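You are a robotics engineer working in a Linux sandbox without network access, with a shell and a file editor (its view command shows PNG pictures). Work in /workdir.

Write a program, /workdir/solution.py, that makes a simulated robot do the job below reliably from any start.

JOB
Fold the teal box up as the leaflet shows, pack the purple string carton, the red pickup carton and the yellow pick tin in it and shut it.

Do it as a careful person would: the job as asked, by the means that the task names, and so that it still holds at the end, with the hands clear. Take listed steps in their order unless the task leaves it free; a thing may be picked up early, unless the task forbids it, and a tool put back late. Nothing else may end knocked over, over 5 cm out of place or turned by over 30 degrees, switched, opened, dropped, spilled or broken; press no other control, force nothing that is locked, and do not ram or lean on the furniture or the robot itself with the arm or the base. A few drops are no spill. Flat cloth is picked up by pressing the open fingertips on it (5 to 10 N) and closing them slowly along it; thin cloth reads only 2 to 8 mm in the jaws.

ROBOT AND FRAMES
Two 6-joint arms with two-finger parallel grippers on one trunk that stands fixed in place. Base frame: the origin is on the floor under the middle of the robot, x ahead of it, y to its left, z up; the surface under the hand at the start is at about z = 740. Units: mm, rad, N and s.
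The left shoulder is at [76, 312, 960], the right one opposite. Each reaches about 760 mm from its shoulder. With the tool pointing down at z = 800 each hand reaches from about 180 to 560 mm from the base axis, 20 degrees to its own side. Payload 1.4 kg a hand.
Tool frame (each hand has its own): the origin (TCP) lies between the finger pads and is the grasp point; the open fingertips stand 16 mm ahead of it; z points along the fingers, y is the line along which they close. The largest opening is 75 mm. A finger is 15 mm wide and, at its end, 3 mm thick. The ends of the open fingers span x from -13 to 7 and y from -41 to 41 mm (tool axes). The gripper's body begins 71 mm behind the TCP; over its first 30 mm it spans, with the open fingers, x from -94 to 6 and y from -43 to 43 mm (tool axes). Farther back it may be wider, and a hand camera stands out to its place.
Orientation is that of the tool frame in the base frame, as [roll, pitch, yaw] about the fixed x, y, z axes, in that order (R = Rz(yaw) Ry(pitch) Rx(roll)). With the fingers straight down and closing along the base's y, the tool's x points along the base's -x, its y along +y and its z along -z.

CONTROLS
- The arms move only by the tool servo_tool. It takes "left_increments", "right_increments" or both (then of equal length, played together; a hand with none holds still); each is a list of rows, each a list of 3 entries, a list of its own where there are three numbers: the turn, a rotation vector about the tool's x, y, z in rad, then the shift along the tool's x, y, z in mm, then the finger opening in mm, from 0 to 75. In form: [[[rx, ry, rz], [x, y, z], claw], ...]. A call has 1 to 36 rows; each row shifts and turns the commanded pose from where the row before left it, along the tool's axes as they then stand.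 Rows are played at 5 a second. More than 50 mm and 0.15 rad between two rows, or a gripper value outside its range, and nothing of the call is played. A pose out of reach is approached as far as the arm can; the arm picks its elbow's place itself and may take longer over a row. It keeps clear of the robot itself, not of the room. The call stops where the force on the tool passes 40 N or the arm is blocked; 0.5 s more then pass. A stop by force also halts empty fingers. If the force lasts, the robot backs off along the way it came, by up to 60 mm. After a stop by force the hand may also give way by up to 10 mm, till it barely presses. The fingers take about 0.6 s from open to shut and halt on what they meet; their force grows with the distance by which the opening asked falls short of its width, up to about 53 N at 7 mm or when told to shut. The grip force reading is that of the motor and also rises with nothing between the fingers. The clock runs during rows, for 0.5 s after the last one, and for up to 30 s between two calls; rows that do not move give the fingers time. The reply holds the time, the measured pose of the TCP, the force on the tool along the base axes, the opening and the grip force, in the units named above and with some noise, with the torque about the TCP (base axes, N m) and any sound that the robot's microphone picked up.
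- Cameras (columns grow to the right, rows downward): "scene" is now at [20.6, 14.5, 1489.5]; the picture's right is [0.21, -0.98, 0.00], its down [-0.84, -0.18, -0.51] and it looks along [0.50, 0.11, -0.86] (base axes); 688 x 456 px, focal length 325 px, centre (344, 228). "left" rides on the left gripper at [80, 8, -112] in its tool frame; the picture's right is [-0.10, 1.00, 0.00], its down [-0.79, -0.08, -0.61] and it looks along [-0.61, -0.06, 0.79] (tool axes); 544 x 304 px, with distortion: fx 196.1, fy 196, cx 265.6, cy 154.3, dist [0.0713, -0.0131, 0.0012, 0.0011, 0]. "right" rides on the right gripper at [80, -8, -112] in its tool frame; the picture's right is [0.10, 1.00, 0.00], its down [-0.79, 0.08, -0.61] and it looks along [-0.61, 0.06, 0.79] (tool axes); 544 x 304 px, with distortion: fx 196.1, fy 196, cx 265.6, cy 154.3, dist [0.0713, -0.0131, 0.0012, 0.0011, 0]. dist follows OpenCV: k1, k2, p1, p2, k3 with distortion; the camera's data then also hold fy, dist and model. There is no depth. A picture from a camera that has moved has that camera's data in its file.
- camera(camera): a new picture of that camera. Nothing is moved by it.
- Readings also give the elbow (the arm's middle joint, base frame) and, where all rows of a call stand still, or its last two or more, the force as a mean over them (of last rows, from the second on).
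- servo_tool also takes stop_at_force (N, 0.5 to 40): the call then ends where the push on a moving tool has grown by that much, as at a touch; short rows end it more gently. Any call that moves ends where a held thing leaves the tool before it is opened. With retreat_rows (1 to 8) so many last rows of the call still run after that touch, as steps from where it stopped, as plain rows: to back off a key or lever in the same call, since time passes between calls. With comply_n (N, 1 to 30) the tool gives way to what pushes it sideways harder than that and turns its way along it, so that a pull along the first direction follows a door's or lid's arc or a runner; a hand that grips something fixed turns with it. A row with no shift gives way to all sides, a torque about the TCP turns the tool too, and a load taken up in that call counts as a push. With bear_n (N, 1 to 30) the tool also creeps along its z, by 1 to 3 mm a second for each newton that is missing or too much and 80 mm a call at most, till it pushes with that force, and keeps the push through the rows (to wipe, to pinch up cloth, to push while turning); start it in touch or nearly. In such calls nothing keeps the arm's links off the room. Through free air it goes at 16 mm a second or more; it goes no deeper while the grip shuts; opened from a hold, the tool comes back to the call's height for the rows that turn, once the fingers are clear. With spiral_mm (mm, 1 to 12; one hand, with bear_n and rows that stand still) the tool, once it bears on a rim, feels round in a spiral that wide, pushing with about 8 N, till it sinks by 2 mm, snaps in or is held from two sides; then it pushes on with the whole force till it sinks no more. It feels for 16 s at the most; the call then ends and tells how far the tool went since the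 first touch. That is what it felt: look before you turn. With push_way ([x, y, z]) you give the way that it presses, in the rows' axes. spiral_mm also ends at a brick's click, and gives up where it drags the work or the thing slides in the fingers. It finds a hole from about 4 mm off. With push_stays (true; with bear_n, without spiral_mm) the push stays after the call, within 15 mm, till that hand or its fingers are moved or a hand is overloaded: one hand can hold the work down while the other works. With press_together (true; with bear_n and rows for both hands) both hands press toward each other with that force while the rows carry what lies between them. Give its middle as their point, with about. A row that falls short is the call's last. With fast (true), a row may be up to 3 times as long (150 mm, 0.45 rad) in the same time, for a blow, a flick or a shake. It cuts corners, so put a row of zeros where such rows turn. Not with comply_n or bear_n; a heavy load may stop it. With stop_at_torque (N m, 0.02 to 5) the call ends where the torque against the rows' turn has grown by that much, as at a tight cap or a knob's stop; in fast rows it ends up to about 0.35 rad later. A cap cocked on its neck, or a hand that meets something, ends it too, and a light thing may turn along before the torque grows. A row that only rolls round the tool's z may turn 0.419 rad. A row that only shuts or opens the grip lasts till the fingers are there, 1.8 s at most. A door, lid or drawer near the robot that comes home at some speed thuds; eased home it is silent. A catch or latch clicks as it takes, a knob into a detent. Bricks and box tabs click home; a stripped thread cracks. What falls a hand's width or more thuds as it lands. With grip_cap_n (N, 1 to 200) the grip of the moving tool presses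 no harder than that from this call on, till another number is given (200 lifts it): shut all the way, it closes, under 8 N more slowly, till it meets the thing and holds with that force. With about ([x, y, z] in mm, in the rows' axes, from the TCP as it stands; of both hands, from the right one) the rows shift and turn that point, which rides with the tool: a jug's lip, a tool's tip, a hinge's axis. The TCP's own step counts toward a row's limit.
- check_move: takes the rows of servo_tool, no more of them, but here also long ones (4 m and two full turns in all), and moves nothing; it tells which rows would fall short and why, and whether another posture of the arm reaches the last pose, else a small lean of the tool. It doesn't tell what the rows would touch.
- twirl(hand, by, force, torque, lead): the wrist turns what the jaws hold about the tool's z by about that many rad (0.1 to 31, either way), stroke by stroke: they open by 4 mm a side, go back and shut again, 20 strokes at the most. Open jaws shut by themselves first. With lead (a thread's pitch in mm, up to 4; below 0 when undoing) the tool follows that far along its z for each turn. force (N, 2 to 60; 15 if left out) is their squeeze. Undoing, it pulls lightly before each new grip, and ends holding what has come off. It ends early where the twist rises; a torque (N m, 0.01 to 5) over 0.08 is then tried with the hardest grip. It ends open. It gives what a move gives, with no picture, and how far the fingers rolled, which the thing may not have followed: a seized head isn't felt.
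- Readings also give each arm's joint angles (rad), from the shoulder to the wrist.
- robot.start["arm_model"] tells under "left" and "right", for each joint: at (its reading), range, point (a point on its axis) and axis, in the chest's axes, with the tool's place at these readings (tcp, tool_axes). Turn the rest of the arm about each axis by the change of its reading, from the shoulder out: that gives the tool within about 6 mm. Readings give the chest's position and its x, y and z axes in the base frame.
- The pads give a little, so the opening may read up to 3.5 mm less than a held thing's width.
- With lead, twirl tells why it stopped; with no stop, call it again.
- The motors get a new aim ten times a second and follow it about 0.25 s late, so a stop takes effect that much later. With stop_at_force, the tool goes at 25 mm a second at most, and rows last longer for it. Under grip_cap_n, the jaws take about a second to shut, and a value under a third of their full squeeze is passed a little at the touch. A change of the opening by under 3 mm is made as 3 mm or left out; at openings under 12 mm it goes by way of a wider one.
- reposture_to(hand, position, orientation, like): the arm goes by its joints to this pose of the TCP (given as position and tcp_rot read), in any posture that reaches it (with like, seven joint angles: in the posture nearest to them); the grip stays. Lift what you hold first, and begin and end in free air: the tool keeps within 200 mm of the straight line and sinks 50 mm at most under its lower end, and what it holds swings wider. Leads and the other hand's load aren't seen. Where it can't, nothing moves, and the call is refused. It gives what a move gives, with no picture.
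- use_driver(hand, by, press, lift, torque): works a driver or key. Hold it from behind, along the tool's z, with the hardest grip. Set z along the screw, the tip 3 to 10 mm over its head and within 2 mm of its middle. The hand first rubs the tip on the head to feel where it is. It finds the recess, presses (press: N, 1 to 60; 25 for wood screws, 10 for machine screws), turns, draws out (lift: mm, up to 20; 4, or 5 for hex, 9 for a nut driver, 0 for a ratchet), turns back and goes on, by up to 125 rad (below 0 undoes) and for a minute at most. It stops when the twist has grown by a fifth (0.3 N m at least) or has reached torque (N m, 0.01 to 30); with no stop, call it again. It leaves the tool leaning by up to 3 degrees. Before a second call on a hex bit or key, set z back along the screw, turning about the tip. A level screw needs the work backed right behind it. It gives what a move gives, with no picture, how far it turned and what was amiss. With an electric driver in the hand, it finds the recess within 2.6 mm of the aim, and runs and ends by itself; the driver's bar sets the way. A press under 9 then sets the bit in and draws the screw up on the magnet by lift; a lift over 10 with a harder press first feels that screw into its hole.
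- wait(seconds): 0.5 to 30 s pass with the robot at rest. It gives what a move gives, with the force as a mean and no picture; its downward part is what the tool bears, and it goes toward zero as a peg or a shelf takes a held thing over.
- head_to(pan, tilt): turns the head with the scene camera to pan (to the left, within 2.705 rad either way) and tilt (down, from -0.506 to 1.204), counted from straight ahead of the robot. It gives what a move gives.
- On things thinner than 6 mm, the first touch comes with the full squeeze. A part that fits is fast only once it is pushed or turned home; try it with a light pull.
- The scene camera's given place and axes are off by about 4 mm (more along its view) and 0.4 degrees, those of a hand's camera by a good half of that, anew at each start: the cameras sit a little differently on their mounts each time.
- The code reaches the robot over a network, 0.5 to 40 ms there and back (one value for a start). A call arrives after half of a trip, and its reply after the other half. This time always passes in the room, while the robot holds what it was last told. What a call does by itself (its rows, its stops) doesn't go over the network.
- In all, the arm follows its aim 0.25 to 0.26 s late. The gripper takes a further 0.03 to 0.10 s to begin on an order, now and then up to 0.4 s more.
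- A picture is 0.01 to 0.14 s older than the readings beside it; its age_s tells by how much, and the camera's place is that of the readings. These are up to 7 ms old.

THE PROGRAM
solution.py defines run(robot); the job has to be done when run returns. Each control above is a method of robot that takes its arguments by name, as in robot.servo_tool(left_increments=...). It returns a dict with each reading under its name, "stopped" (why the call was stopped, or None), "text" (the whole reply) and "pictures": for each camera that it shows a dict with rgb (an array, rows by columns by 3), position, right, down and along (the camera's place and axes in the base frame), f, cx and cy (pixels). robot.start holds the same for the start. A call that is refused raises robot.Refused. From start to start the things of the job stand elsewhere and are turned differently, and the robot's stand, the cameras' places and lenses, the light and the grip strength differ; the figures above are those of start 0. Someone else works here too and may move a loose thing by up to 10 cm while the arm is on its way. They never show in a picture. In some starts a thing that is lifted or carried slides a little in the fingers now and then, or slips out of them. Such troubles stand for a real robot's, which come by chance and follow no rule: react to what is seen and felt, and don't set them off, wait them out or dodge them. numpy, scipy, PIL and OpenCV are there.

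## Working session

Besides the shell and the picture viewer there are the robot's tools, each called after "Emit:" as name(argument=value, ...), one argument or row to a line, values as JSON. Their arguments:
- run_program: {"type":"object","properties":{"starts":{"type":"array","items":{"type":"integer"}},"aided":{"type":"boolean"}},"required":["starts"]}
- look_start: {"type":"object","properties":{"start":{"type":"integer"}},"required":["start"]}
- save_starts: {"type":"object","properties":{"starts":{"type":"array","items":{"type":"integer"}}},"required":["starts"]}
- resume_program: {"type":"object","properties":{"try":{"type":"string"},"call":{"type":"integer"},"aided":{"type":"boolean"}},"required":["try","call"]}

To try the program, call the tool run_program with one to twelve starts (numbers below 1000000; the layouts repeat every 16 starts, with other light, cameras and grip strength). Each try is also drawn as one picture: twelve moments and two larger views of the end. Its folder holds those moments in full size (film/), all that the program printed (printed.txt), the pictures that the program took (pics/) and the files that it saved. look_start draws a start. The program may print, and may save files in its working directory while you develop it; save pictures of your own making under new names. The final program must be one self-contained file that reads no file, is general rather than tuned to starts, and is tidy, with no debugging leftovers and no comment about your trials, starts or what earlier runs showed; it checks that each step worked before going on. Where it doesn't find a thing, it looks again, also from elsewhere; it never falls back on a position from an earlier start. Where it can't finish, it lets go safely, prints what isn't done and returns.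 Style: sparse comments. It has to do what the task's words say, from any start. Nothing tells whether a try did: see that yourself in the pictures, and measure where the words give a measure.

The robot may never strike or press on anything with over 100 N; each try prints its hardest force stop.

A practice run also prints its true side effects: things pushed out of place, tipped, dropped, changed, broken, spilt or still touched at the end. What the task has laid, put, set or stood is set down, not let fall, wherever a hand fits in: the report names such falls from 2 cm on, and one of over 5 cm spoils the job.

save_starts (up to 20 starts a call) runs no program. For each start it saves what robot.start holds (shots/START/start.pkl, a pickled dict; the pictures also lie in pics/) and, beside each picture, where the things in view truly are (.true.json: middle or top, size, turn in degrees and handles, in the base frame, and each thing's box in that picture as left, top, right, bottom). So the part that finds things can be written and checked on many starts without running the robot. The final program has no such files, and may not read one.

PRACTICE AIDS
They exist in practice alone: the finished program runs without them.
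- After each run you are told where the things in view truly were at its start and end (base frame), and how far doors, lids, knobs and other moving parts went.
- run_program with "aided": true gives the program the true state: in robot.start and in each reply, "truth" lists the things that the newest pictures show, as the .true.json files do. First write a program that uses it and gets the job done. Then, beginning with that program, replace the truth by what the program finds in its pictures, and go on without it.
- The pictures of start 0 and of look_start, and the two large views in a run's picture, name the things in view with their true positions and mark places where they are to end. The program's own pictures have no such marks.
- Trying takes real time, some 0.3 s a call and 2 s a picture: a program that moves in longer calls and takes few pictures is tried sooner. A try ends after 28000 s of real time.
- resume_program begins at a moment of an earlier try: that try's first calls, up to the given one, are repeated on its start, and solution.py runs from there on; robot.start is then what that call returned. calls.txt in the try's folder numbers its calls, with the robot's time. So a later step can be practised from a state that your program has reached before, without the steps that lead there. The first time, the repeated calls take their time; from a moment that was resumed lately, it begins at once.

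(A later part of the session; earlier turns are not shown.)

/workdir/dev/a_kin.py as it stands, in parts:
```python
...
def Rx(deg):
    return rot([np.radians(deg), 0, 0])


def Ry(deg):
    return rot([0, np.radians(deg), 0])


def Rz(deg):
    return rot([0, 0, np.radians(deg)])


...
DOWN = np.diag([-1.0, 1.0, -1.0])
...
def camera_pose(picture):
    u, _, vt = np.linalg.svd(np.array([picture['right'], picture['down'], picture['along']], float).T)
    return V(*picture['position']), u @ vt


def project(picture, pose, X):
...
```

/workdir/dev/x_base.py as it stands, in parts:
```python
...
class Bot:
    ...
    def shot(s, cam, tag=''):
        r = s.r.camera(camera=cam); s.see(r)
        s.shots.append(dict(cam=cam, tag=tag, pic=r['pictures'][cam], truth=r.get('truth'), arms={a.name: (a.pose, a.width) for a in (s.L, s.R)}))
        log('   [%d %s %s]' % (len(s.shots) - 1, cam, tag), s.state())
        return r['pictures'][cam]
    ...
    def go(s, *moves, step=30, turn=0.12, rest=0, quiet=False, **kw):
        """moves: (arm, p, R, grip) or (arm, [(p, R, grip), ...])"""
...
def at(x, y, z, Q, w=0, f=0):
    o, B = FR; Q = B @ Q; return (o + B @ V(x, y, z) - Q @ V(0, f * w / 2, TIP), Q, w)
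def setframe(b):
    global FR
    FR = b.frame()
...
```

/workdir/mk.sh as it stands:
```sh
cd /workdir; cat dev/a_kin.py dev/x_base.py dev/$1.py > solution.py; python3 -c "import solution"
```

Emit:
resume_program(
  try="010_start15",
  call=36,
  aided=true,
)

```text
start 15: the program ran to its end; ended at 109 s after 62 calls; force stops 0; side effects: order box is still touched; picture: runs/012_start15/film.png
truly, at the start (base frame, mm): teal box middle [472.0, -116.0, 741.0], turned 174.0 degrees; purple string carton middle [491.0, 150.0, 750.0], turned 21.0 degrees; teal box inside top [472.0, -118.0, 743.0], turned 174.0 degrees; red pickup carton middle [362.0, 146.0, 753.0], turned -67.0 degrees; yellow pick tin middle [636.0, 211.0, 749.0], turned -49.0 degrees; teal box right side middle [344.0, -103.0, 741.0], turned to 0.0 degrees (shut 90.0, open 0.0); teal box right front ear middle [356.0, 14.0, 741.0], turned to -0.0 degrees (shut 90.0, open 0.0); teal box right back ear middle [333.0, -220.0, 741.0], turned to 0.0 degrees (shut 90.0, open 0.0); teal box inner wall middle [489.0, 61.0, 741.0], turned to -0.0 degrees (shut 90.0, open 0.0); teal box front wall middle [483.0, 2.0, 741.0], turned to -0.0 degrees (shut 90.0, open 0.0); teal box back wall middle [460.0, -234.0, 741.0], turned to -0.0 degrees (shut 90.0, open 0.0); teal box wall top middle [486.0, 32.0, 741.0], turned to -0.0 degrees (shut 90.0, open 0.0); teal box right lid wing middle [332.0, -338.0, 741.0], turned to 0.0 degrees (shut 90.0, open 0.0); caddy middle [500.0, 390.0, 756.0], turned -90.0 degrees; teal box lid middle [449.0, -346.0, 741.0], turned to 0.0 degrees (shut 90.0, open 0.0); teal box left side middle [600.0, -128.0, 741.0], turned to 0.0 degrees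 (shut 90.0, open 0.0)
truly, at the end (base frame, mm): teal box middle [477.0, -118.0, 741.0], turned 175.0 degrees; purple string carton middle [491.0, 150.0, 750.0], turned 21.0 degrees; teal box inside top [477.0, -120.0, 743.0], turned 175.0 degrees; red pickup carton middle [362.0, 146.0, 753.0], turned -67.0 degrees; yellow pick tin middle [636.0, 211.0, 749.0], turned -49.0 degrees; teal box front wall middle [487.0, 0.0, 742.0], turned to 0.0 degrees (shut 90.0, open 0.0); teal box right back ear middle [340.0, -225.0, 742.0], turned to 0.0 degrees (shut 90.0, open 0.0); teal box right side middle [349.0, -107.0, 741.0], turned to -0.0 degrees (shut 90.0, open 0.0); teal box wall top middle [489.0, 30.0, 742.0], turned to -0.0 degrees (shut 90.0, open 0.0); teal box inner wall middle [492.0, 59.0, 742.0], turned to -0.0 degrees (shut 90.0, open 0.0); teal box back wall middle [467.0, -236.0, 741.0], turned to 0.0 degrees (shut 90.0, open 0.0); teal box left front ear middle [614.0, -12.0, 742.0], turned to 0.0 degrees (shut 90.0, open 0.0); teal box left side middle [605.0, -129.0, 742.0], turned to 0.0 degrees (shut 90.0, open 0.0); teal box right front ear middle [359.0, 10.0, 742.0], turned to 0.0 degrees (shut 90.0, open 0.0); teal box right lid wing middle [340.0, -342.0, 742.0], turned to 0.0 degrees (shut 90.0, open 0.0); teal box lid middle [458.0, -349.0, 741.0], turned to -0.0 degrees (shut 90.0, open 0.0)
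truly, parts that move: teal box right side turns from 90 (shut) to 0 (open) degrees: 0 at the start, 0 to 0 on the way, -0 at the end; teal box right front ear turns from 90 (shut) to 0 (open) degrees: -0 at the start, -0 to -0 on the way, 0 at the end; teal box right back ear turns from 90 (shut) to 0 (open) degrees: 0 at the start, 0 to 0 on the way, 0 at the end; teal box inner wall turns from 90 (shut) to 0 (open) degrees: -0 at the start, -0 to -0 on the way, -0 at the end; teal box front wall turns from 90 (shut) to 0 (open) degrees: -0 at the start, -0 to -0 on the way, 0 at the end; teal box back wall turns from 90 (shut) to 0 (open) degrees: -0 at the start, -0 to -0 on the way, 0 at the end; teal box wall top turns from 90 (shut) to 0 (open) degrees: -0 at the start, -0 to -0 on the way, -0 at the end; teal box right lid wing turns from 90 (shut) to 0 (open) degrees: 0 at the start, 0 to 0 on the way, 0 at the end
```

```bash
cd /workdir; d=$(ls -d runs/* | tail -1); cut -c1-230 $d/log.txt
```

```text
59 left tip [20.4 47.2  7.8] err [ 19.2 -11.2  27.9] rot [-2.5 -4.6  0.1] F [-1.9  0.7  5. ] w 0.0  
    land [-156.2  -59.9    4.2] cmd err [1.2 0.2 2.3] F [-0.2  1.1  1.4]
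    land [-156.7  -60.7    2.2] cmd err [ 0.7 -0.6  1.8] F [-0.4 -0.5  0.4]
    land [-156.8  -60.5    0.9] cmd err [ 0.6 -0.4  2. ] F [0.3 0.3 0.6]
    land [-156.8  -60.4   -0.3] cmd err [ 0.6 -0.3  2.4] F [-1.   0.3  1.8]
    land [-156.6  -60.6   -0.4] cmd err [ 0.8 -0.5  3.8] F [-2.   0.1  4.3]
   [0 right down]  box [473.0, -117.0, 741.0] 174.0 tilt 0
[-153.9  -61.4   -0.1] [-3.4 -1.2  2.4]
   [1 right push]  box [473.0, -117.0, 741.0] 174.0 tilt 0
[-151.1  -63.2    1. ] [-0.5 -0.1  0.1]
   [2 right push]  box [473.0, -117.0, 741.0] 174.0 tilt 0
[-149.7  -65.1    1.8] [-2.6  0.4 -0.1]
   [3 right push]  box [474.0, -117.0, 741.0] 174.0 tilt 0
[-140.9  -62.6    5.9] [-0.8  0.2 -0.6]
   [4 right push]  box [474.0, -117.0, 741.0] 174.0 tilt 0
[-133.7  -61.7    9.6] [-0.7 -0.2 -0.7]
   [5 right push]  box [474.0, -117.0, 741.0] 174.0 tilt 0
    land [-157.4  -61.8    3.9] cmd err [ 0.5 -1.8  1.8] F [-2.  -1.3  1.7]
    land [-158.   -61.3    2.4] cmd err [ 0.  -1.3  1.8] F [-0.9 -0.8  1.8]
    land [-158.4  -61.2    0.9] cmd err [-0.4 -1.3  1.8] F [-0.5 -0.3  1.7]
    land [-158.4  -62.1   -0.4] cmd err [-0.3 -2.1  2. ] F [-0.9 -0.5  3.9]
    land [-158.5  -61.9   -0.5] cmd err [-0.4 -1.8  3.4] F [-2.  -0.8  5.8]
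   [6 right down]  box [474.0, -117.0, 741.0] 174.0 tilt 0
[-155.5  -63.2    0.8] [-1.1 -2.   1.4]
   [7 right push]  box [474.0, -117.0, 741.0] 174.0 tilt 0
[-151.2  -62.4    3.8] [-0.3 -0.4 -1.7]
   [8 right push]  box [474.0, -117.0, 741.0] 174.0 tilt 0
[-147.6  -62.8    8.4] [-0.3  0.1  1.8]
   [9 right push]  box [474.0, -117.0, 741.0] 174.0 tilt 0
[-143.2  -62.7   13.1] [-1.1 -0.3 -1.1]
   [10 right push]  box [474.0, -117.0, 741.0] 174.0 tilt 0
[-138.7  -63.8   17. ] [-1.2 -0.  -0.8]
   [11 right push]  box [474.0, -117.0, 741.0] 174.0 tilt 0
    land [-157.5  -61.     4. ] cmd err [-0.2 -2.   3.3] F [-0.6 -0.4  1.1]
    land [-157.4  -60.6    1.5] cmd err [-0.1 -1.7  2.4] F [-0.3  0.1  0.3]
    land [-156.8  -60.2    1. ] cmd err [ 0.4 -1.2  3.4] F [-0.4  0.1  1.9]
    land [-156.8  -59.9   -0.2] cmd err [ 0.4 -0.9  3.7] F [-0.   0.2  0.8]
    land [-156.7  -60.1   -0.2] cmd err [ 0.5 -1.1  5.1] F [0.4 0.8 2.4]
   [12 right down]  box [474.0, -117.0, 741.0] 174.0 tilt 0
[-154.6  -59.8    0.1] [-1.7 -0.4  1.9]
   [13 right push]  box [474.0, -117.0, 741.0] 174.0 tilt 0
[-151.5  -61.7    0.1] [-3.7 -0.8  1.3]
   [14 right push]  box [474.0, -117.0, 741.0] 174.0 tilt 0
[-149.7  -64.     1.2] [-2.4 -1.   0. ]
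   [15 right push]  box [476.0, -118.0, 741.0] 175.0 tilt 0
[-140.   -61.2    4.7] [-1.7 -0.5  0.9]
   [16 right push]  box [477.0, -118.0, 741.0] 175.0 tilt 0
[-131.4  -59.7    7.4] [-1.4 -0.6  0. ]
   [17 right push]  box [477.0, -118.0, 741.0] 175.0 tilt 0
```

```bash
cd /workdir
cat > dev/e5.py <<'EOF'
RESUME = '006_start12'
def main(b, robot):
    setframe(b); L, R = b.L, b.R
    H = Rz(-70) @ Ry(-35) @ DOWN
    b.go((L, [at(20, 50, 30, H, 60), at(-30, 75, 25, H, 60)]), rest=2, quiet=True)
    b.go((L, [at(-30, 75, -15, H, 60)]), rest=2, step=6)
    sgn = -1; Q = Rx(30) @ Ry(-25) @ Rz(90) @ DOWN; f = 1 if Q[0, 1] * sgn > 0 else -1
    b.go((R, [at(-170, -70, 100, Q, 75, f), at(-170, -70, -15, Q, 75, f)]), rest=2)
    b.go((R, [at(-149, -70, -15, Q, 75, f), at(-143, -70, -8, Q, 75, f), at(-140, -70, 0, Q, 75, f)]), rest=2, step=3);  b.shot('right', 'under')
    def arc(a, r=38): return at(sgn * (101.5 + r * np.cos(np.radians(a)) + 1.6 * np.sin(np.radians(a))), -70, 1.6 + r * np.sin(np.radians(a)) - 1.6 * np.cos(np.radians(a)), Q, 75, f)
    for top in (25, 45, 70, 90, 120, 150):
        b.go((R, [arc(a) for a in np.linspace(10, top, 8)]), rest=2); b.shot('right', 'at %d' % top)
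        if b.truth['teal box right side']['now'] < 2: return
        b.go((R, [arc(a) for a in np.linspace(top, 0, 8)]), rest=2, quiet=True); b.shot('right', 'released')
    robot.wait(seconds=20); b.shot('right', 'later')
EOF
sh mk.sh e5
```

```text
(no output)
```

Emit:
resume_program(
  try="006_start12",
  call=43,
  aided=true,
)

```text
start 12: the program ran to its end; ended at 87 s after 8 calls; force stops 0; side effects: order box is still touched; order box front is still touched; picture: runs/013_start12/film.png
truly, at the start (base frame, mm): teal box middle [385.0, -103.0, 741.0], turned 175.0 degrees; purple string carton middle [433.0, 239.0, 750.0], turned 83.0 degrees; teal box inside top [384.0, -105.0, 743.0], turned 175.0 degrees; red pickup carton middle [308.0, 204.0, 753.0], turned 78.0 degrees; yellow pick tin middle [551.0, 213.0, 749.0], turned -179.0 degrees; teal box right side middle [257.0, -93.0, 741.0], turned to 0.0 degrees (shut 90.0, open 0.0); teal box right back ear middle [248.0, -210.0, 741.0], turned to 0.0 degrees (shut 90.0, open 0.0); teal box back wall middle [375.0, -221.0, 741.0], turned to -0.0 degrees (shut 90.0, open 0.0); teal box right front ear middle [266.0, 24.0, 741.0], turned to -0.0 degrees (shut 90.0, open 0.0); teal box front wall middle [394.0, 15.0, 741.0], turned to -0.0 degrees (shut 90.0, open 0.0); teal box inner wall middle [399.0, 74.0, 741.0], turned to -0.0 degrees (shut 90.0, open 0.0); teal box wall top middle [397.0, 45.0, 741.0], turned to -0.0 degrees (shut 90.0, open 0.0); teal box left side middle [512.0, -113.0, 741.0], turned to 0.0 degrees (shut 90.0, open 0.0); teal box left back ear middle [503.0, -230.0, 741.0], turned to 0.0 degrees (shut 90.0, open 0.0); teal box right lid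 wing middle [248.0, -328.0, 741.0], turned to 0.0 degrees (shut 90.0, open 0.0); teal box lid middle [366.0, -334.0, 741.0], turned to 0.0 degrees (shut 90.0, open 0.0)
truly, at the end (base frame, mm): teal box middle [386.0, -111.0, 741.0], turned 175.0 degrees; purple string carton middle [433.0, 239.0, 750.0], turned 83.0 degrees; teal box inside top [386.0, -113.0, 743.0], turned 175.0 degrees; red pickup carton middle [308.0, 204.0, 753.0], turned 78.0 degrees; yellow pick tin middle [551.0, 213.0, 749.0], turned -179.0 degrees; teal box front wall middle [396.0, 6.0, 742.0], turned to 0.0 degrees (shut 90.0, open 0.0); teal box wall top middle [398.0, 36.0, 742.0], turned to -0.0 degrees (shut 90.0, open 0.0); teal box inner wall middle [401.0, 65.0, 742.0], turned to -0.0 degrees (shut 90.0, open 0.0); teal box right front ear middle [268.0, 16.0, 742.0], turned to 0.0 degrees (shut 90.0, open 0.0); teal box right back ear middle [249.0, -218.0, 742.0], turned to 0.0 degrees (shut 90.0, open 0.0); teal box right side middle [259.0, -101.0, 742.0], turned to 0.0 degrees (shut 90.0, open 0.0); teal box left front ear middle [523.0, -5.0, 742.0], turned to 0.0 degrees (shut 90.0, open 0.0); teal box left side middle [514.0, -122.0, 742.0], turned to 0.0 degrees (shut 90.0, open 0.0); teal box back wall middle [377.0, -229.0, 741.0], turned to 0.0 degrees (shut 90.0, open 0.0); teal box right lid wing middle [250.0, -336.0, 741.0], turned to 0.0 degrees (shut 90.0, open 0.0); teal box lid middle [367.0, -342.0, 742.0], turned to -0.0 degrees (shut 90.0, open 0.0)
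truly, parts that move: teal box right side turns from 90 (shut) to 0 (open) degrees: 0 at the start, 0 to 0 on the way, 0 at the end; teal box right back ear turns from 90 (shut) to 0 (open) degrees: 0 at the start, 0 to 0 on the way, 0 at the end; teal box back wall turns from 90 (shut) to 0 (open) degrees: -0 at the start, -0 to -0 on the way, 0 at the end; teal box right front ear turns from 90 (shut) to 0 (open) degrees: -0 at the start, -0 to -0 on the way, 0 at the end; teal box front wall turns from 90 (shut) to 0 (open) degrees: -0 at the start, -0 to -0 on the way, 0 at the end; teal box inner wall turns from 90 (shut) to 0 (open) degrees: -0 at the start, -0 to -0 on the way, -0 at the end; teal box wall top turns from 90 (shut) to 0 (open) degrees: -0 at the start, -0 to -0 on the way, -0 at the end; teal box left side turns from 90 (shut) to 0 (open) degrees: 0 at the start, 0 to 0 on the way, 0 at the end
```

```bash
cd /workdir; d=$(ls -d runs/* | tail -1); cut -c1-230 $d/log.txt
```

```text
78 left tip [-23.8  68.    5.5] err [ 6.1 -6.1 20.4] rot [-2.2 -1.1 -0.3] F [-2.7  3.2 10.3] w 60.1  
!! unreachable right [ 236.6 -173.1  784.5] -0.021872286167904598 [ 0.8 -0.1  3.1 -0.5  1.6 -0.6]
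!! unreachable right [ 236.5 -172.6  756.1] -0.04968993932127752 [ 0.8  0.2  3.1 -0.9  1.6 -0.6]
82 right tip [-134.7  -76.4   92.6] err [ 2.5  0.8 92.6] rot [ 0.2  0.1 -0.1] F [ 2.2 -0.4  2.4] w 74.9  ["right hand out of reach, approached as far as the arm can: row 14 (row 14: the arm would meet the robot's body; short by 5.
84 right tip [-133.5  -78.6   95.8] err [-26.4  -0.8  81.6] rot [-0.1  0.2 -0. ] F [-1.5  0.3 -1.2] w 74.9  
   [0 right under]  box [386.0, -111.0, 741.0] 175.0 tilt 0
87 right tip [-131.8  -71.3  111.3] err [-26.3  -1.1  81. ] rot [-0.2  0.2 -0.3] F [-0.9  1.1 -1. ] w 74.9  
   [1 right at 25]  box [386.0, -111.0, 741.0] 175.0 tilt 0
```

```bash
cd /workdir; grep -n "a.aim = a.read" dev/x_base.py; cat > /tmp/t.py <<'EOF'
import sys; sys.path.insert(0,'/workdir/dev')
from a_kin import *
import pickle,json
ims=[]
for i in range(16):
    s=pickle.load(open(f'/workdir/shots/{i}/start.pkl','rb')); pic=s['pictures']['scene']
    X,Y=np.meshgrid(np.arange(850,100,-3.),np.arange(400,-680,-3.),indexing='ij')
    uv=project(pic,camera_pose(pic),np.stack([X,Y,0*X+740],-1)).astype(np.float32)
    im=cv2.remap(pic['rgb'][...,::-1],uv[...,0],uv[...,1],cv2.INTER_LINEAR)
    for x in range(200,850,100): v=int((850-x)/3); cv2.line(im,(0,v),(10,v),(0,0,255)); cv2.line(im,(350,v),(360,v),(0,0,255)); cv2.putText(im,str(x),(10,v+3),0,.3,(0,0,255))
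    for y in range(-600,400,200): u=int((400-y)/3); cv2.line(im,(u,240),(u,250),(0,255,255)); cv2.putText(im,str(y),(u-10,238),0,.3,(0,255,255))
    cv2.putText(im,str(i),(150,20),0,.6,(0,0,255),2)
    ims.append(im)
cv2.imwrite('/tmp/a.png',np.vstack([np.hstack(ims[i:i+4]) for i in (0,4,8,12)]))
EOF
python3 /tmp/t.py
```

```text
94:            if s.last['stopped'] or a.name + ' hand out of reach' in s.last['text']: a.aim = a.read
```

View /tmp/a.png

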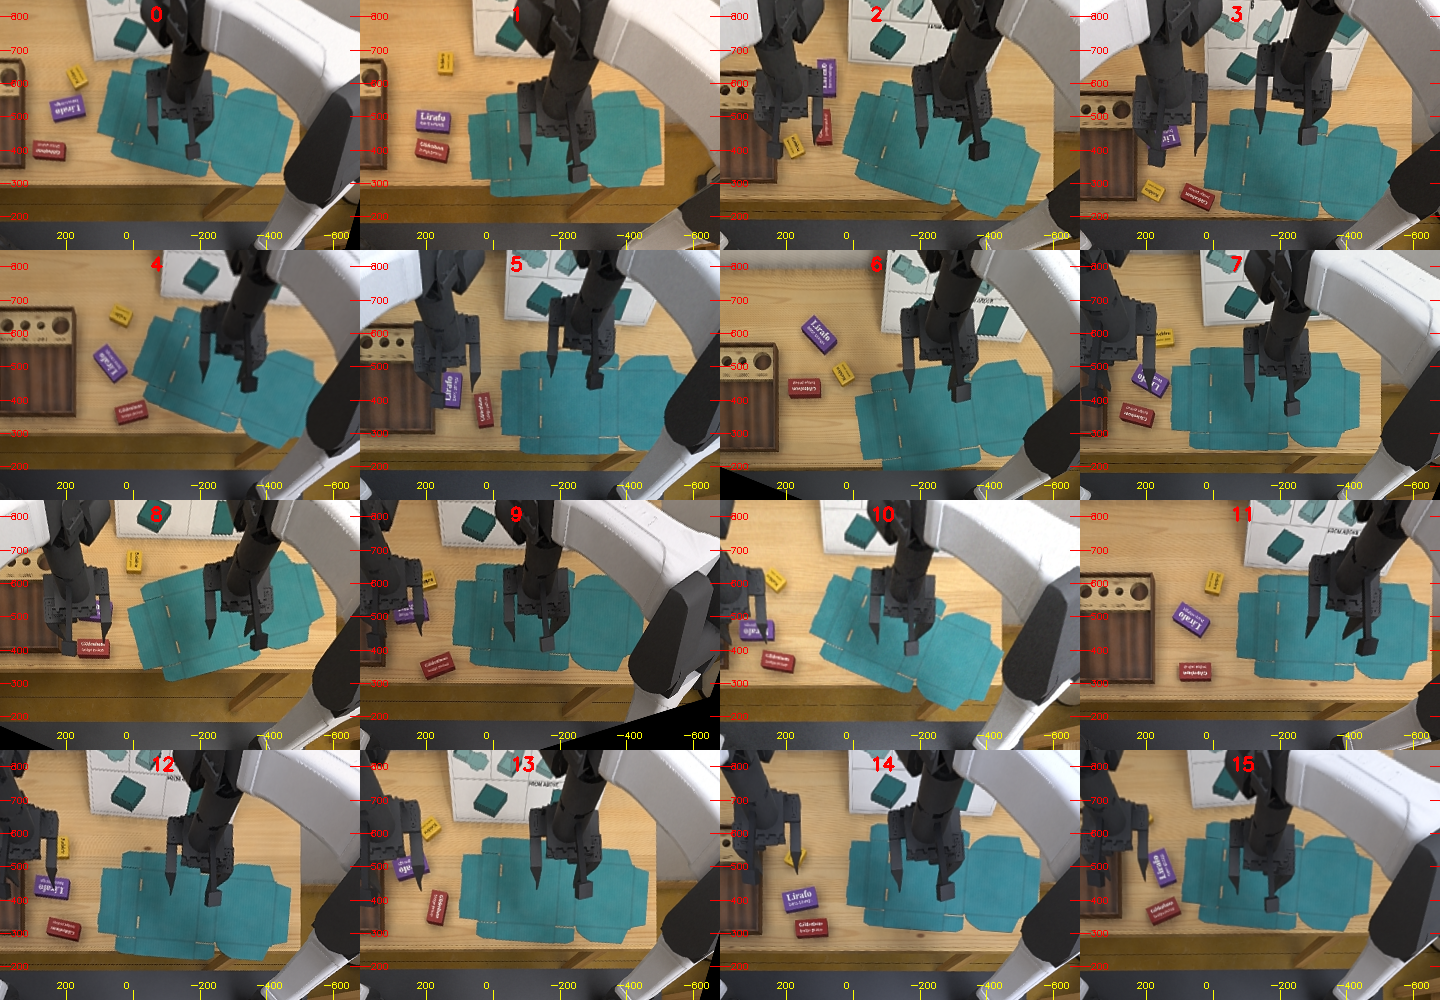

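```bash
cd /workdir; ls; ls dev runs; wc -l dev/*.py
```

```text
dev
log.txt
mk.sh
pics
runs
shots
solution.py
start0
dev:
a_kin.py
cal0.py
cal1.py
e1.py
e2.py
e3.py
e4.py
e5.py
geo.py
kp.py
lib0.py
vis0.py
x_base.py

runs:
002_start0
003_start12
003_start7
004_start12
005_start12
006_start12
007_start12
008_start12
009_start12
010_start15
011_start12
012_start15
013_start12
  159 dev/a_kin.py
   54 dev/cal0.py
   32 dev/cal1.py
   18 dev/e1.py
   21 dev/e2.py
   11 dev/e3.py
   19 dev/e4.py
   15 dev/e5.py
   13 dev/geo.py
   17 dev/kp.py
   84 dev/lib0.py
   16 dev/vis0.py
  157 dev/x_base.py
  616 total
```

```bash
cd /workdir; cat dev/a_kin.py; cat dev/x_base.py
```

```text
import cv2
import numpy as np
from scipy.ndimage import map_coordinates
from scipy.optimize import least_squares
from scipy.spatial.transform import Rotation

TABLE = 740.0
TIP = 16.0
OPEN = 75.0


def V(*a):
    return np.array(a, float)


def rot(v):
    return cv2.Rodrigues(np.asarray(v, float))[0]


def unrot(R):
    return Rotation.from_matrix(R).as_rotvec()


def Rx(deg):
    return rot([np.radians(deg), 0, 0])


def Ry(deg):
    return rot([0, np.radians(deg), 0])


def Rz(deg):
    return rot([0, 0, np.radians(deg)])


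def unit(v):
    return np.asarray(v, float) / (np.linalg.norm(v) + 1e-12)


DOWN = np.diag([-1.0, 1.0, -1.0])


class Unfinished(Exception):
    pass


# ---------------------------------------------------------------- arms

class Arm:
    """Kinematics of one arm, and a model of how its true pose differs from its readings."""

    LIMITS = np.array([[-2.583, 3.019], [-1.536, 2.059], [0.035, 3.054], [-1.536, 1.536], [0.035, 3.107], [-2.059, 2.059]])
    # joint offsets (deg), shoulder turn (deg) and shift, camera shift and turn (deg), sag of the joints (deg)
    PRIOR = V(0, 0, 0, 0, 0, 0, 0, -1, 0, 0, 0, 0, 0, 0, 0, 0, 0, 0, 0, .5, -.5, 2, 1.7, 0)
    SPREAD = V(1.2, 1.2, 1.2, 1.2, 1.6, 1.6, .5, .5, .5, 5, 5, 5, 1.6, 1.6, 2, .3, .3, .3, .01, .5, .5, .7, .7, .3)

    def __init__(self, name, start):
        self.name = name
        s = self.side = 1 if name == 'left' else -1
        self.points = np.array([[60, 300 * s, 919], [80, 300 * s, 960], [80, 300 * s, 1224], [20, 300 * s, 1469],
                                [20, 300 * s, 1543], [20, 300 * s, 1543]], float)
        self.axes = np.array([[0, 0, -s], [0, 1, 0], [0, 1, 0], [0, 1, 0], [-s, 0, 0], [0, 1, 0]], float)
        self.tcp0 = V(64, 133.7 * s, 1543)
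        self.tool0 = np.array([[1, 0, 0], [0, 0, -s], [0, s, 0]], float)
        self.par = self.PRIOR.copy()
        self.update(start)
        self.aim = self.read
        self.grip = self.width
        c, C = camera_pose(start['pictures'][name])
        p, R = self.read
        self.mount = R.T @ (c - p), R.T @ C

    def update(self, reply):
        n = self.name
        self.read = V(*reply[n + '_position']), Rotation.from_euler('xyz', reply[n + '_tcp_rot']).as_matrix()
        self.width = reply[n + '_width']
        self.force = V(*reply[n + '_contact_force'])

    def forward(self, q):
        R, t, points, axes = np.eye(3), np.zeros(3), [], []
        for point, axis, angle in zip(self.points, self.axes, q):
            points.append(R @ point + t)
            axes.append(R @ axis)
            Q = rot(axis * angle)
            t, R = t + R @ (point - Q @ point), R @ Q
        return R @ self.tcp0 + t, R @ self.tool0, np.array(points), np.array(axes)

    def joints(self, p, R):
        """Joint angles for a pose, and the margin left to the limits (negative: out of reach)."""
        s = self.side
        w = p - 166.3 * R[:, 2] - 44 * R[:, 0] - V(60, 300 * s, 960)
        a = np.arctan2(w[1], w[0])
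        M = rot([0, 0, -a]) @ R @ self.tool0.T
        pitch = np.arctan2(-s * M[0, 1], -s * M[2, 1])
        r, z = np.hypot(w[0], w[1]) - 20 - 74 * np.sin(pitch), w[2] - 74 * np.cos(pitch)
        upper, fore, d = 264, np.hypot(60, 245), np.hypot(r, z)
        e = np.arccos(np.clip((d * d - upper ** 2 - fore ** 2) / (2 * upper * fore), -1, 1))
        q2 = np.arctan2(r, z) - np.arctan2(fore * np.sin(e), upper + fore * np.cos(e))
        q3 = e + np.arctan2(60, 245)
        q = V(-s * a, q2, q3, (pitch - q2 - q3 + np.pi) % (2 * np.pi) - np.pi,
              np.arccos(np.clip(M[1, 1], -1, 1)), np.arctan2(-s * M[1, 0], s * M[1, 2]))
        return q, min((q - self.LIMITS[:, 0]).min(), (self.LIMITS[:, 1] - q).min(), (upper + fore - d) / 100)

    def posture(self, p, R):
        q = self.joints(p, R)[0]
        p0, R0, points, axes = self.forward(q)
        load = np.einsum('ij,ij->i', axes, np.cross(p0 - 60 * R0[:, 2] - points, [0, 0, -1])) / 400
        return q, load, p - p0

    def truly(self, posture, par):
        q, load, rest = posture
        p, R = self.forward(q + np.radians(par[:6] + par[18:] * load))[:2]
        Q, o = rot(np.radians(par[6:9])), self.points[0]
        return o + Q @ (p + rest - o) + par[9:12], Q @ R

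    def true_of(self, p, R):
        return self.truly(self.posture(p, R), self.par)

    def read_of(self, p, R):
        a, A = p, R
        for _ in range(3):
            t, T = self.true_of(a, A)
            a, A = a + p - t, R @ T.T @ A
        return a, A

    def posture_of(self, picture):
        c, C = camera_pose(picture)
        R = C @ self.mount[1].T
        return self.posture(c - R @ self.mount[0], R)

    def eye(self, posture, par):
        p, R = self.truly(posture, par)
        return p + R @ (self.mount[0] + par[12:15]), R @ rot(np.radians(par[15:18])) @ self.mount[1]

    @property
    def pose(self):
        return self.true_of(*self.read)

    @property
    def goal(self):
        return self.true_of(*self.aim)


def camera_pose(picture):
    u, _, vt = np.linalg.svd(np.array([picture['right'], picture['down'], picture['along']], float).T)
    return V(*picture['position']), u @ vt


def project(picture, pose, X):
    Y = (X - pose[0]) @ pose[1]
    z = np.maximum(Y[..., 2], 1e-3)
    x, y = Y[..., 0] / z, Y[..., 1] / z
    if 'dist' in picture:
        k1, k2, p1, p2, k3 = picture['dist']
        r2 = np.minimum(x * x + y * y, 3.5)
        g = 1 + r2 * (k1 + r2 * (k2 + r2 * k3))
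        x, y = x * g + 2 * p1 * x * y + p2 * (r2 + 2 * x * x), y * g + p1 * (r2 + 2 * y * y) + 2 * p2 * x * y
    return np.stack([picture['f'] * x + picture['cx'], picture.get('fy', picture['f']) * y + picture['cy']], -1) - 0.5

import pickle, json
np.set_printoptions(suppress=True, precision=1, linewidth=220)
LOG = open('log.txt', 'w')
def log(*a):
    print(*a, file=LOG); LOG.flush()
HALF=[(0,203),(37,203),(39,206),(71,206),(73,203),(96.1,203),(99.2,151),(101.5,145),(104.5,147.8),(143,147.8),(153.1,130),(153.1,91),(155,88),(155,-88),(153.1,-91),(153.1,-130),(143,-147.6),(104.5,-147.6),(98,-150),(113,-156.2),(128,-173),(142,-198),(142,-293),(97,-310.5),(92.6,-317),(80.8,-362),(0,-362)]
def flat_samples(ds=5):
    P=np.array(HALF+[(-x,y) for x,y in HALF[-2:0:-1]],float); X=[];N=[]
    for a,b in zip(P,np.roll(P,-1,0)):
        L=np.linalg.norm(b-a)
        if L<9: continue
        for t in np.linspace(3/L,1-3/L,max(2,int(L/ds))):
            X.append(a+(b-a)*t); d=(b-a)/L; N.append([-d[1],d[0]])
    return np.array(X),np.array(N)
def fit_flat(pic,o,B,pose,iters=((30,10),(20,6),(10,3),(5,1.5),(3,.7),(3,.5))):
    X,N=flat_samples(); f=pic['rgb'].astype(np.float32); T=(np.minimum(f[...,1],f[...,2]*1.15)-f[...,0])/(f.max(-1)+20); W=(f[...,0]-f[...,2])/(f.max(-1)+20)
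    lin=cv2.GaussianBlur(f[...,0]-f[...,1]*.5,(0,0),.5)
    X3=o+np.c_[X,np.full(len(X),3)]@B.T; N3=np.c_[N,0*N[:,0]]@B.T
    c,R=pose
    for rad,sc in iters:
        Xe=X3.copy(); Xe[:,2]-=3*(((c-X3)*N3).sum(1)>0)
        u=project(pic,(c,R),Xe); D3=np.cross(N3,[0,0,1]); d=project(pic,(c,R),Xe+D3)-u; n=np.c_[-d[:,1],d[:,0]]; n/=np.linalg.norm(n,axis=1)[:,None]+1e-9
        n*=np.sign(((project(pic,(c,R),Xe+N3)-u)*n).sum(1))[:,None]
        s=np.arange(-rad-3,rad+3.1,.5); pts=u[:,None]+s[None,:,None]*n[:,None]
        g=lambda im: map_coordinates(im,[pts[...,1],pts[...,0]],order=1,cval=np.nan)
        t=g(T); w=g(W); l=g(lin)
        ok=(t[:,:-12]>.2)&(w[:,12:]>.15); gr=np.nan_to_num(l[:,7:-5]-l[:,5:-7])*ok
        k=(gr*np.exp(-(s[6:-6]/rad)**2/2)).argmax(1); k=np.clip(k,1,gr.shape[1]-2); r=np.arange(len(k))
        good=(gr[r,k]>8)&(((Xe-c)@R)[:,2]>30)
        a_,b_,c_=gr[r,k-1],gr[r,k],gr[r,k+1]; off=s[6:-6][k]+.5*np.clip(.5*(a_-c_)/(a_-2*b_+c_-1e-6),-1,1)
        m=u+off[:,None]*n
        if good.sum()<25: return None
        res=lambda x: ((project(pic,(c+x[:3],rot(x[3:]/200)@R),Xe[good])-m[good])*n[good]).sum(1)
        sol=least_squares(lambda x: np.r_[res(x),x*.02],np.zeros(6),loss='cauchy',f_scale=sc); x=sol.x
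        e=res(x); c,R=c+x[:3],rot(x[3:]/200)@R
    cov=np.linalg.inv(sol.jac.T@sol.jac)*.25
    return (c,R),np.linalg.cholesky(np.linalg.inv(cov+np.eye(6)*.09)).T,good.sum(),np.median(abs(e))

class Bot:
    def __init__(s, robot, resume=None):
        s.r = robot; s.last = robot.start; s.shots = []
        s.states = {}
        if resume:
            S = pickle.load(open('/workdir/runs/%s/states.pkl' % resume, 'rb')); k = min(S, key=lambda c: abs(c - robot.start['clock']))
            s.L, s.R = Arm.__new__(Arm), Arm.__new__(Arm)
            s.L.__dict__, s.R.__dict__, s.truth = pickle.loads(S[k]); s.fresh = set()
            return
        s.L, s.R = Arm('left', robot.start), Arm('right', robot.start)
        s.truth = {}; s.see(robot.start)
    def see(s, r):
        s.fresh = set()
        for t in r.get('truth', []): s.truth[t['name']] = t; s.fresh.add(t['name'])
    def frame(s):
        t = s.truth['teal box']; return V(t['centre'][0], t['centre'][1], 740), Rz(t['yaw'] - 180)
    def state(s):
        b = s.truth['teal box']
        return ' '.join('%s=%.0f%s' % (''.join(w[0] for w in k[9:].split()), t['now'], '' if k in s.fresh else '?') for k, t in sorted(s.truth.items()) if 'now' in t and abs(t['now']) > 0.6) + ' box %s %s tilt %s' % (b['centre'], b['yaw'], b['tilt'])
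    def shot(s, cam, tag=''):
        r = s.r.camera(camera=cam); s.see(r)
        s.shots.append(dict(cam=cam, tag=tag, pic=r['pictures'][cam], truth=r.get('truth'), arms={a.name: (a.pose, a.width) for a in (s.L, s.R)}))
        log('   [%d %s %s]' % (len(s.shots) - 1, cam, tag), s.state())
        return r['pictures'][cam]
    def save(s):
        pickle.dump(s.shots, open('shots.pkl', 'wb'))
        pickle.dump(s.states, open('states.pkl', 'wb'))
    def take(s, r):
        s.last = r
        for a in (s.L, s.R): a.update(r)
    def go(s, *moves, step=30, turn=0.12, rest=0, quiet=False, **kw):
        """moves: (arm, p, R, grip) or (arm, [(p, R, grip), ...])"""
        paths = {m[0]: (m[1] if len(m) == 2 else [m[1:]]) for m in moves}
        K = max(len(p) for p in paths.values()); rows = {a: [] for a in paths}; cur = {a: (*a.goal, a.grip) for a in paths}; aim = {a: a.aim for a in paths}
        for k in range(K):
            tg = {a: p[min(k, len(p) - 1)] for a, p in paths.items()}
            n = max(max(1, np.ceil(np.linalg.norm(tg[a][0] - cur[a][0]) / step - .01), np.ceil(np.linalg.norm(unrot(cur[a][1].T @ tg[a][1])) / turn - .01)) for a in paths)
            for a in paths:
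                (p0, R0, g0), (p1, R1, g1) = cur[a], tg[a]; w = unrot(R0.T @ R1)
                for t in np.arange(1, n + 1) / n:
                    p, R = a.read_of(p0 + (p1 - p0) * t, R0 @ rot(w * t))
                    m = a.joints(p, R)[1]
                    if m < 0: log('!! unreachable', a.name, p, m, a.joints(p, R)[0])
                    q, Q = aim[a]; rows[a].append([unrot(Q.T @ R).tolist(), (Q.T @ (p - q)).tolist(), float(g0 + (g1 - g0) * t)]); aim[a] = p, R
                cur[a] = tg[a]
        for a in paths: rows[a] += [[[0, 0, 0], [0, 0, 0], float(cur[a][2])]] * rest; a.aim = aim[a]; a.grip = cur[a][2]
        N = len(next(iter(rows.values())))
        for i in range(0, N, 36):
            s.take(s.r.servo_tool(**{a.name + '_increments': v[i:i + 36] for a, v in rows.items()}, **kw))
            if s.last['stopped']: break
        o, B = s.frame()
        extra = [l for l in s.last['text'].split('\n') if not l.startswith(('left_', 'right_', 'chest', 'head', 'clock', 'left joints', 'right joints', 'stops so far'))]
        for a in paths:
            p, R = a.pose
            if not quiet or s.last['stopped'] or extra: log('%.0f' % s.last['clock'], a.name, 'tip', B.T @ (p + TIP * R[:, 2] - o), 'err', B.T @ (a.read[0] - a.aim[0]), 'rot', np.degrees(B.T @ unrot(a.read[1] @ a.aim[1].T)), 'F', B.T @ a.force, 'w', a.width, (s.last['stopped'] or '')[:90], extra or '')
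            if s.last['stopped'] or a.name + ' hand out of reach' in s.last['text']: a.aim = a.read
        s.states[s.last['clock']] = pickle.dumps((s.L.__dict__, s.R.__dict__, s.truth))
        return s.last
    def calibrate(s, n=7):
        o, B = s.frame(); rng = np.random.default_rng(3)
        for a in (s.R, s.L):
            D = []
            while len(D) < n:
                p = o + B @ V(rng.uniform(-80, 100), rng.uniform(-200, 120), rng.uniform(90, 170))
                az = np.degrees(np.arctan2(p[1] - 300 * a.side, p[0] - 60))
                R = Rz(az) @ Ry(rng.uniform(-35, 15)) @ Rx(rng.uniform(-25, 25)) @ Rz(rng.uniform(-100, 100)) @ DOWN
                p0, R0 = a.goal; w = unrot(R0.T @ R)
                if min(a.joints(p0 + (p - p0) * t, R0 @ rot(w * t))[1] for t in np.linspace(.1, 1, 10)) < .12: continue
                X = o + np.c_[flat_samples()[0], np.zeros(len(flat_samples()[0]))] @ B.T
                u = project(s.r.start['pictures'][a.name], (p + R @ a.mount[0], R @ a.mount[1]), X)
                if ((u[:, 0] > 0) & (u[:, 0] < 544) & (u[:, 1] > 0) & (u[:, 1] < 170)).sum() < 130: continue
                s.go((a, p, R, 0), rest=3, quiet=True, step=45)
                pic = s.shot(a.name); po = a.posture_of(pic)
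                F = fit_flat(pic, o, B, a.eye(po, a.par))
                if F is None: continue
                D.append((po, F))
                def res(x):
                    par = a.PRIOR + x * a.SPREAD; r = []
                    for po, ((c, C), L, _, _) in D:
                        e, E = a.eye(po, par); r.append(L @ np.r_[e - c, 200 * unrot(E @ C.T)])
                    return np.r_[np.concatenate(r), x]
                sol = least_squares(res, (a.par - a.PRIOR) / a.SPREAD); a.par = a.PRIOR + sol.x * a.SPREAD
            log(a.name, 'cal rms', np.sqrt(np.mean(sol.fun[:-24] ** 2)), [int(d[1][2]) for d in D], a.par)
            p, R = a.goal
            s.go((a, [(p + V(0, 0, 60), R, 0), (V(280, 400 * a.side, 950), DOWN, 0)]), quiet=True, step=45)
        log('PAR', json.dumps({a.name: a.par.round(3).tolist() for a in (s.L, s.R)}))

def run(robot):
    b = Bot(robot, RESUME)
    try: main(b, robot)
    finally: b.save()

def at(x, y, z, Q, w=0, f=0):
    o, B = FR; Q = B @ Q; return (o + B @ V(x, y, z) - Q @ V(0, f * w / 2, TIP), Q, w)
def setframe(b):
    global FR
    FR = b.frame()
def prep(b, robot):
    o, B = b.frame()
    b.go((b.R, V(280, -400, 950), DOWN, 0), (b.L, V(280, 400, 950), DOWN, 0), quiet=True)
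    b.take(robot.head_to(pan=np.arctan2(o[1], o[0]), tilt=1.05))
    b.calibrate(8); setframe(b)
def nudge(b, a, pose, n=2, mask=V(1, 1, 1), **kw):
    """reach a true pose, correcting for the joints' friction"""
    b.go((a, *pose), rest=1, quiet=True, **kw)
    for _ in range(n):
        p, R = a.pose; g, G = a.goal; e = (pose[0] + TIP * pose[1][:, 2] - p - TIP * R[:, 2]) * mask
        if np.linalg.norm(e) < .7: break
        b.go((a, g + e, G, pose[2]), rest=1, quiet=True)
def tipof(a, f):
    o, B = FR; p, R = a.pose; return B.T @ (p + R @ V(0, f * a.width / 2, TIP) - o)
def shift(b, a, d, g=None, **kw):
    p, R = a.goal; return b.go((a, p + FR[1] @ d, R, a.grip if g is None else g), **kw)
def land(b, a, f, step=1.5, n=12):
    z = [tipof(a, f)[2]]
    for k in range(n):
        shift(b, a, V(0, 0, -step), rest=1, quiet=True); z.append(tipof(a, f)[2])
        log('    land', tipof(a, f), 'cmd err', FR[1].T @ (a.read[0] - a.aim[0]), 'F', FR[1].T @ a.force)
        if z[-1] < 2.5 and z[-2] - z[-1] < .4: break
```

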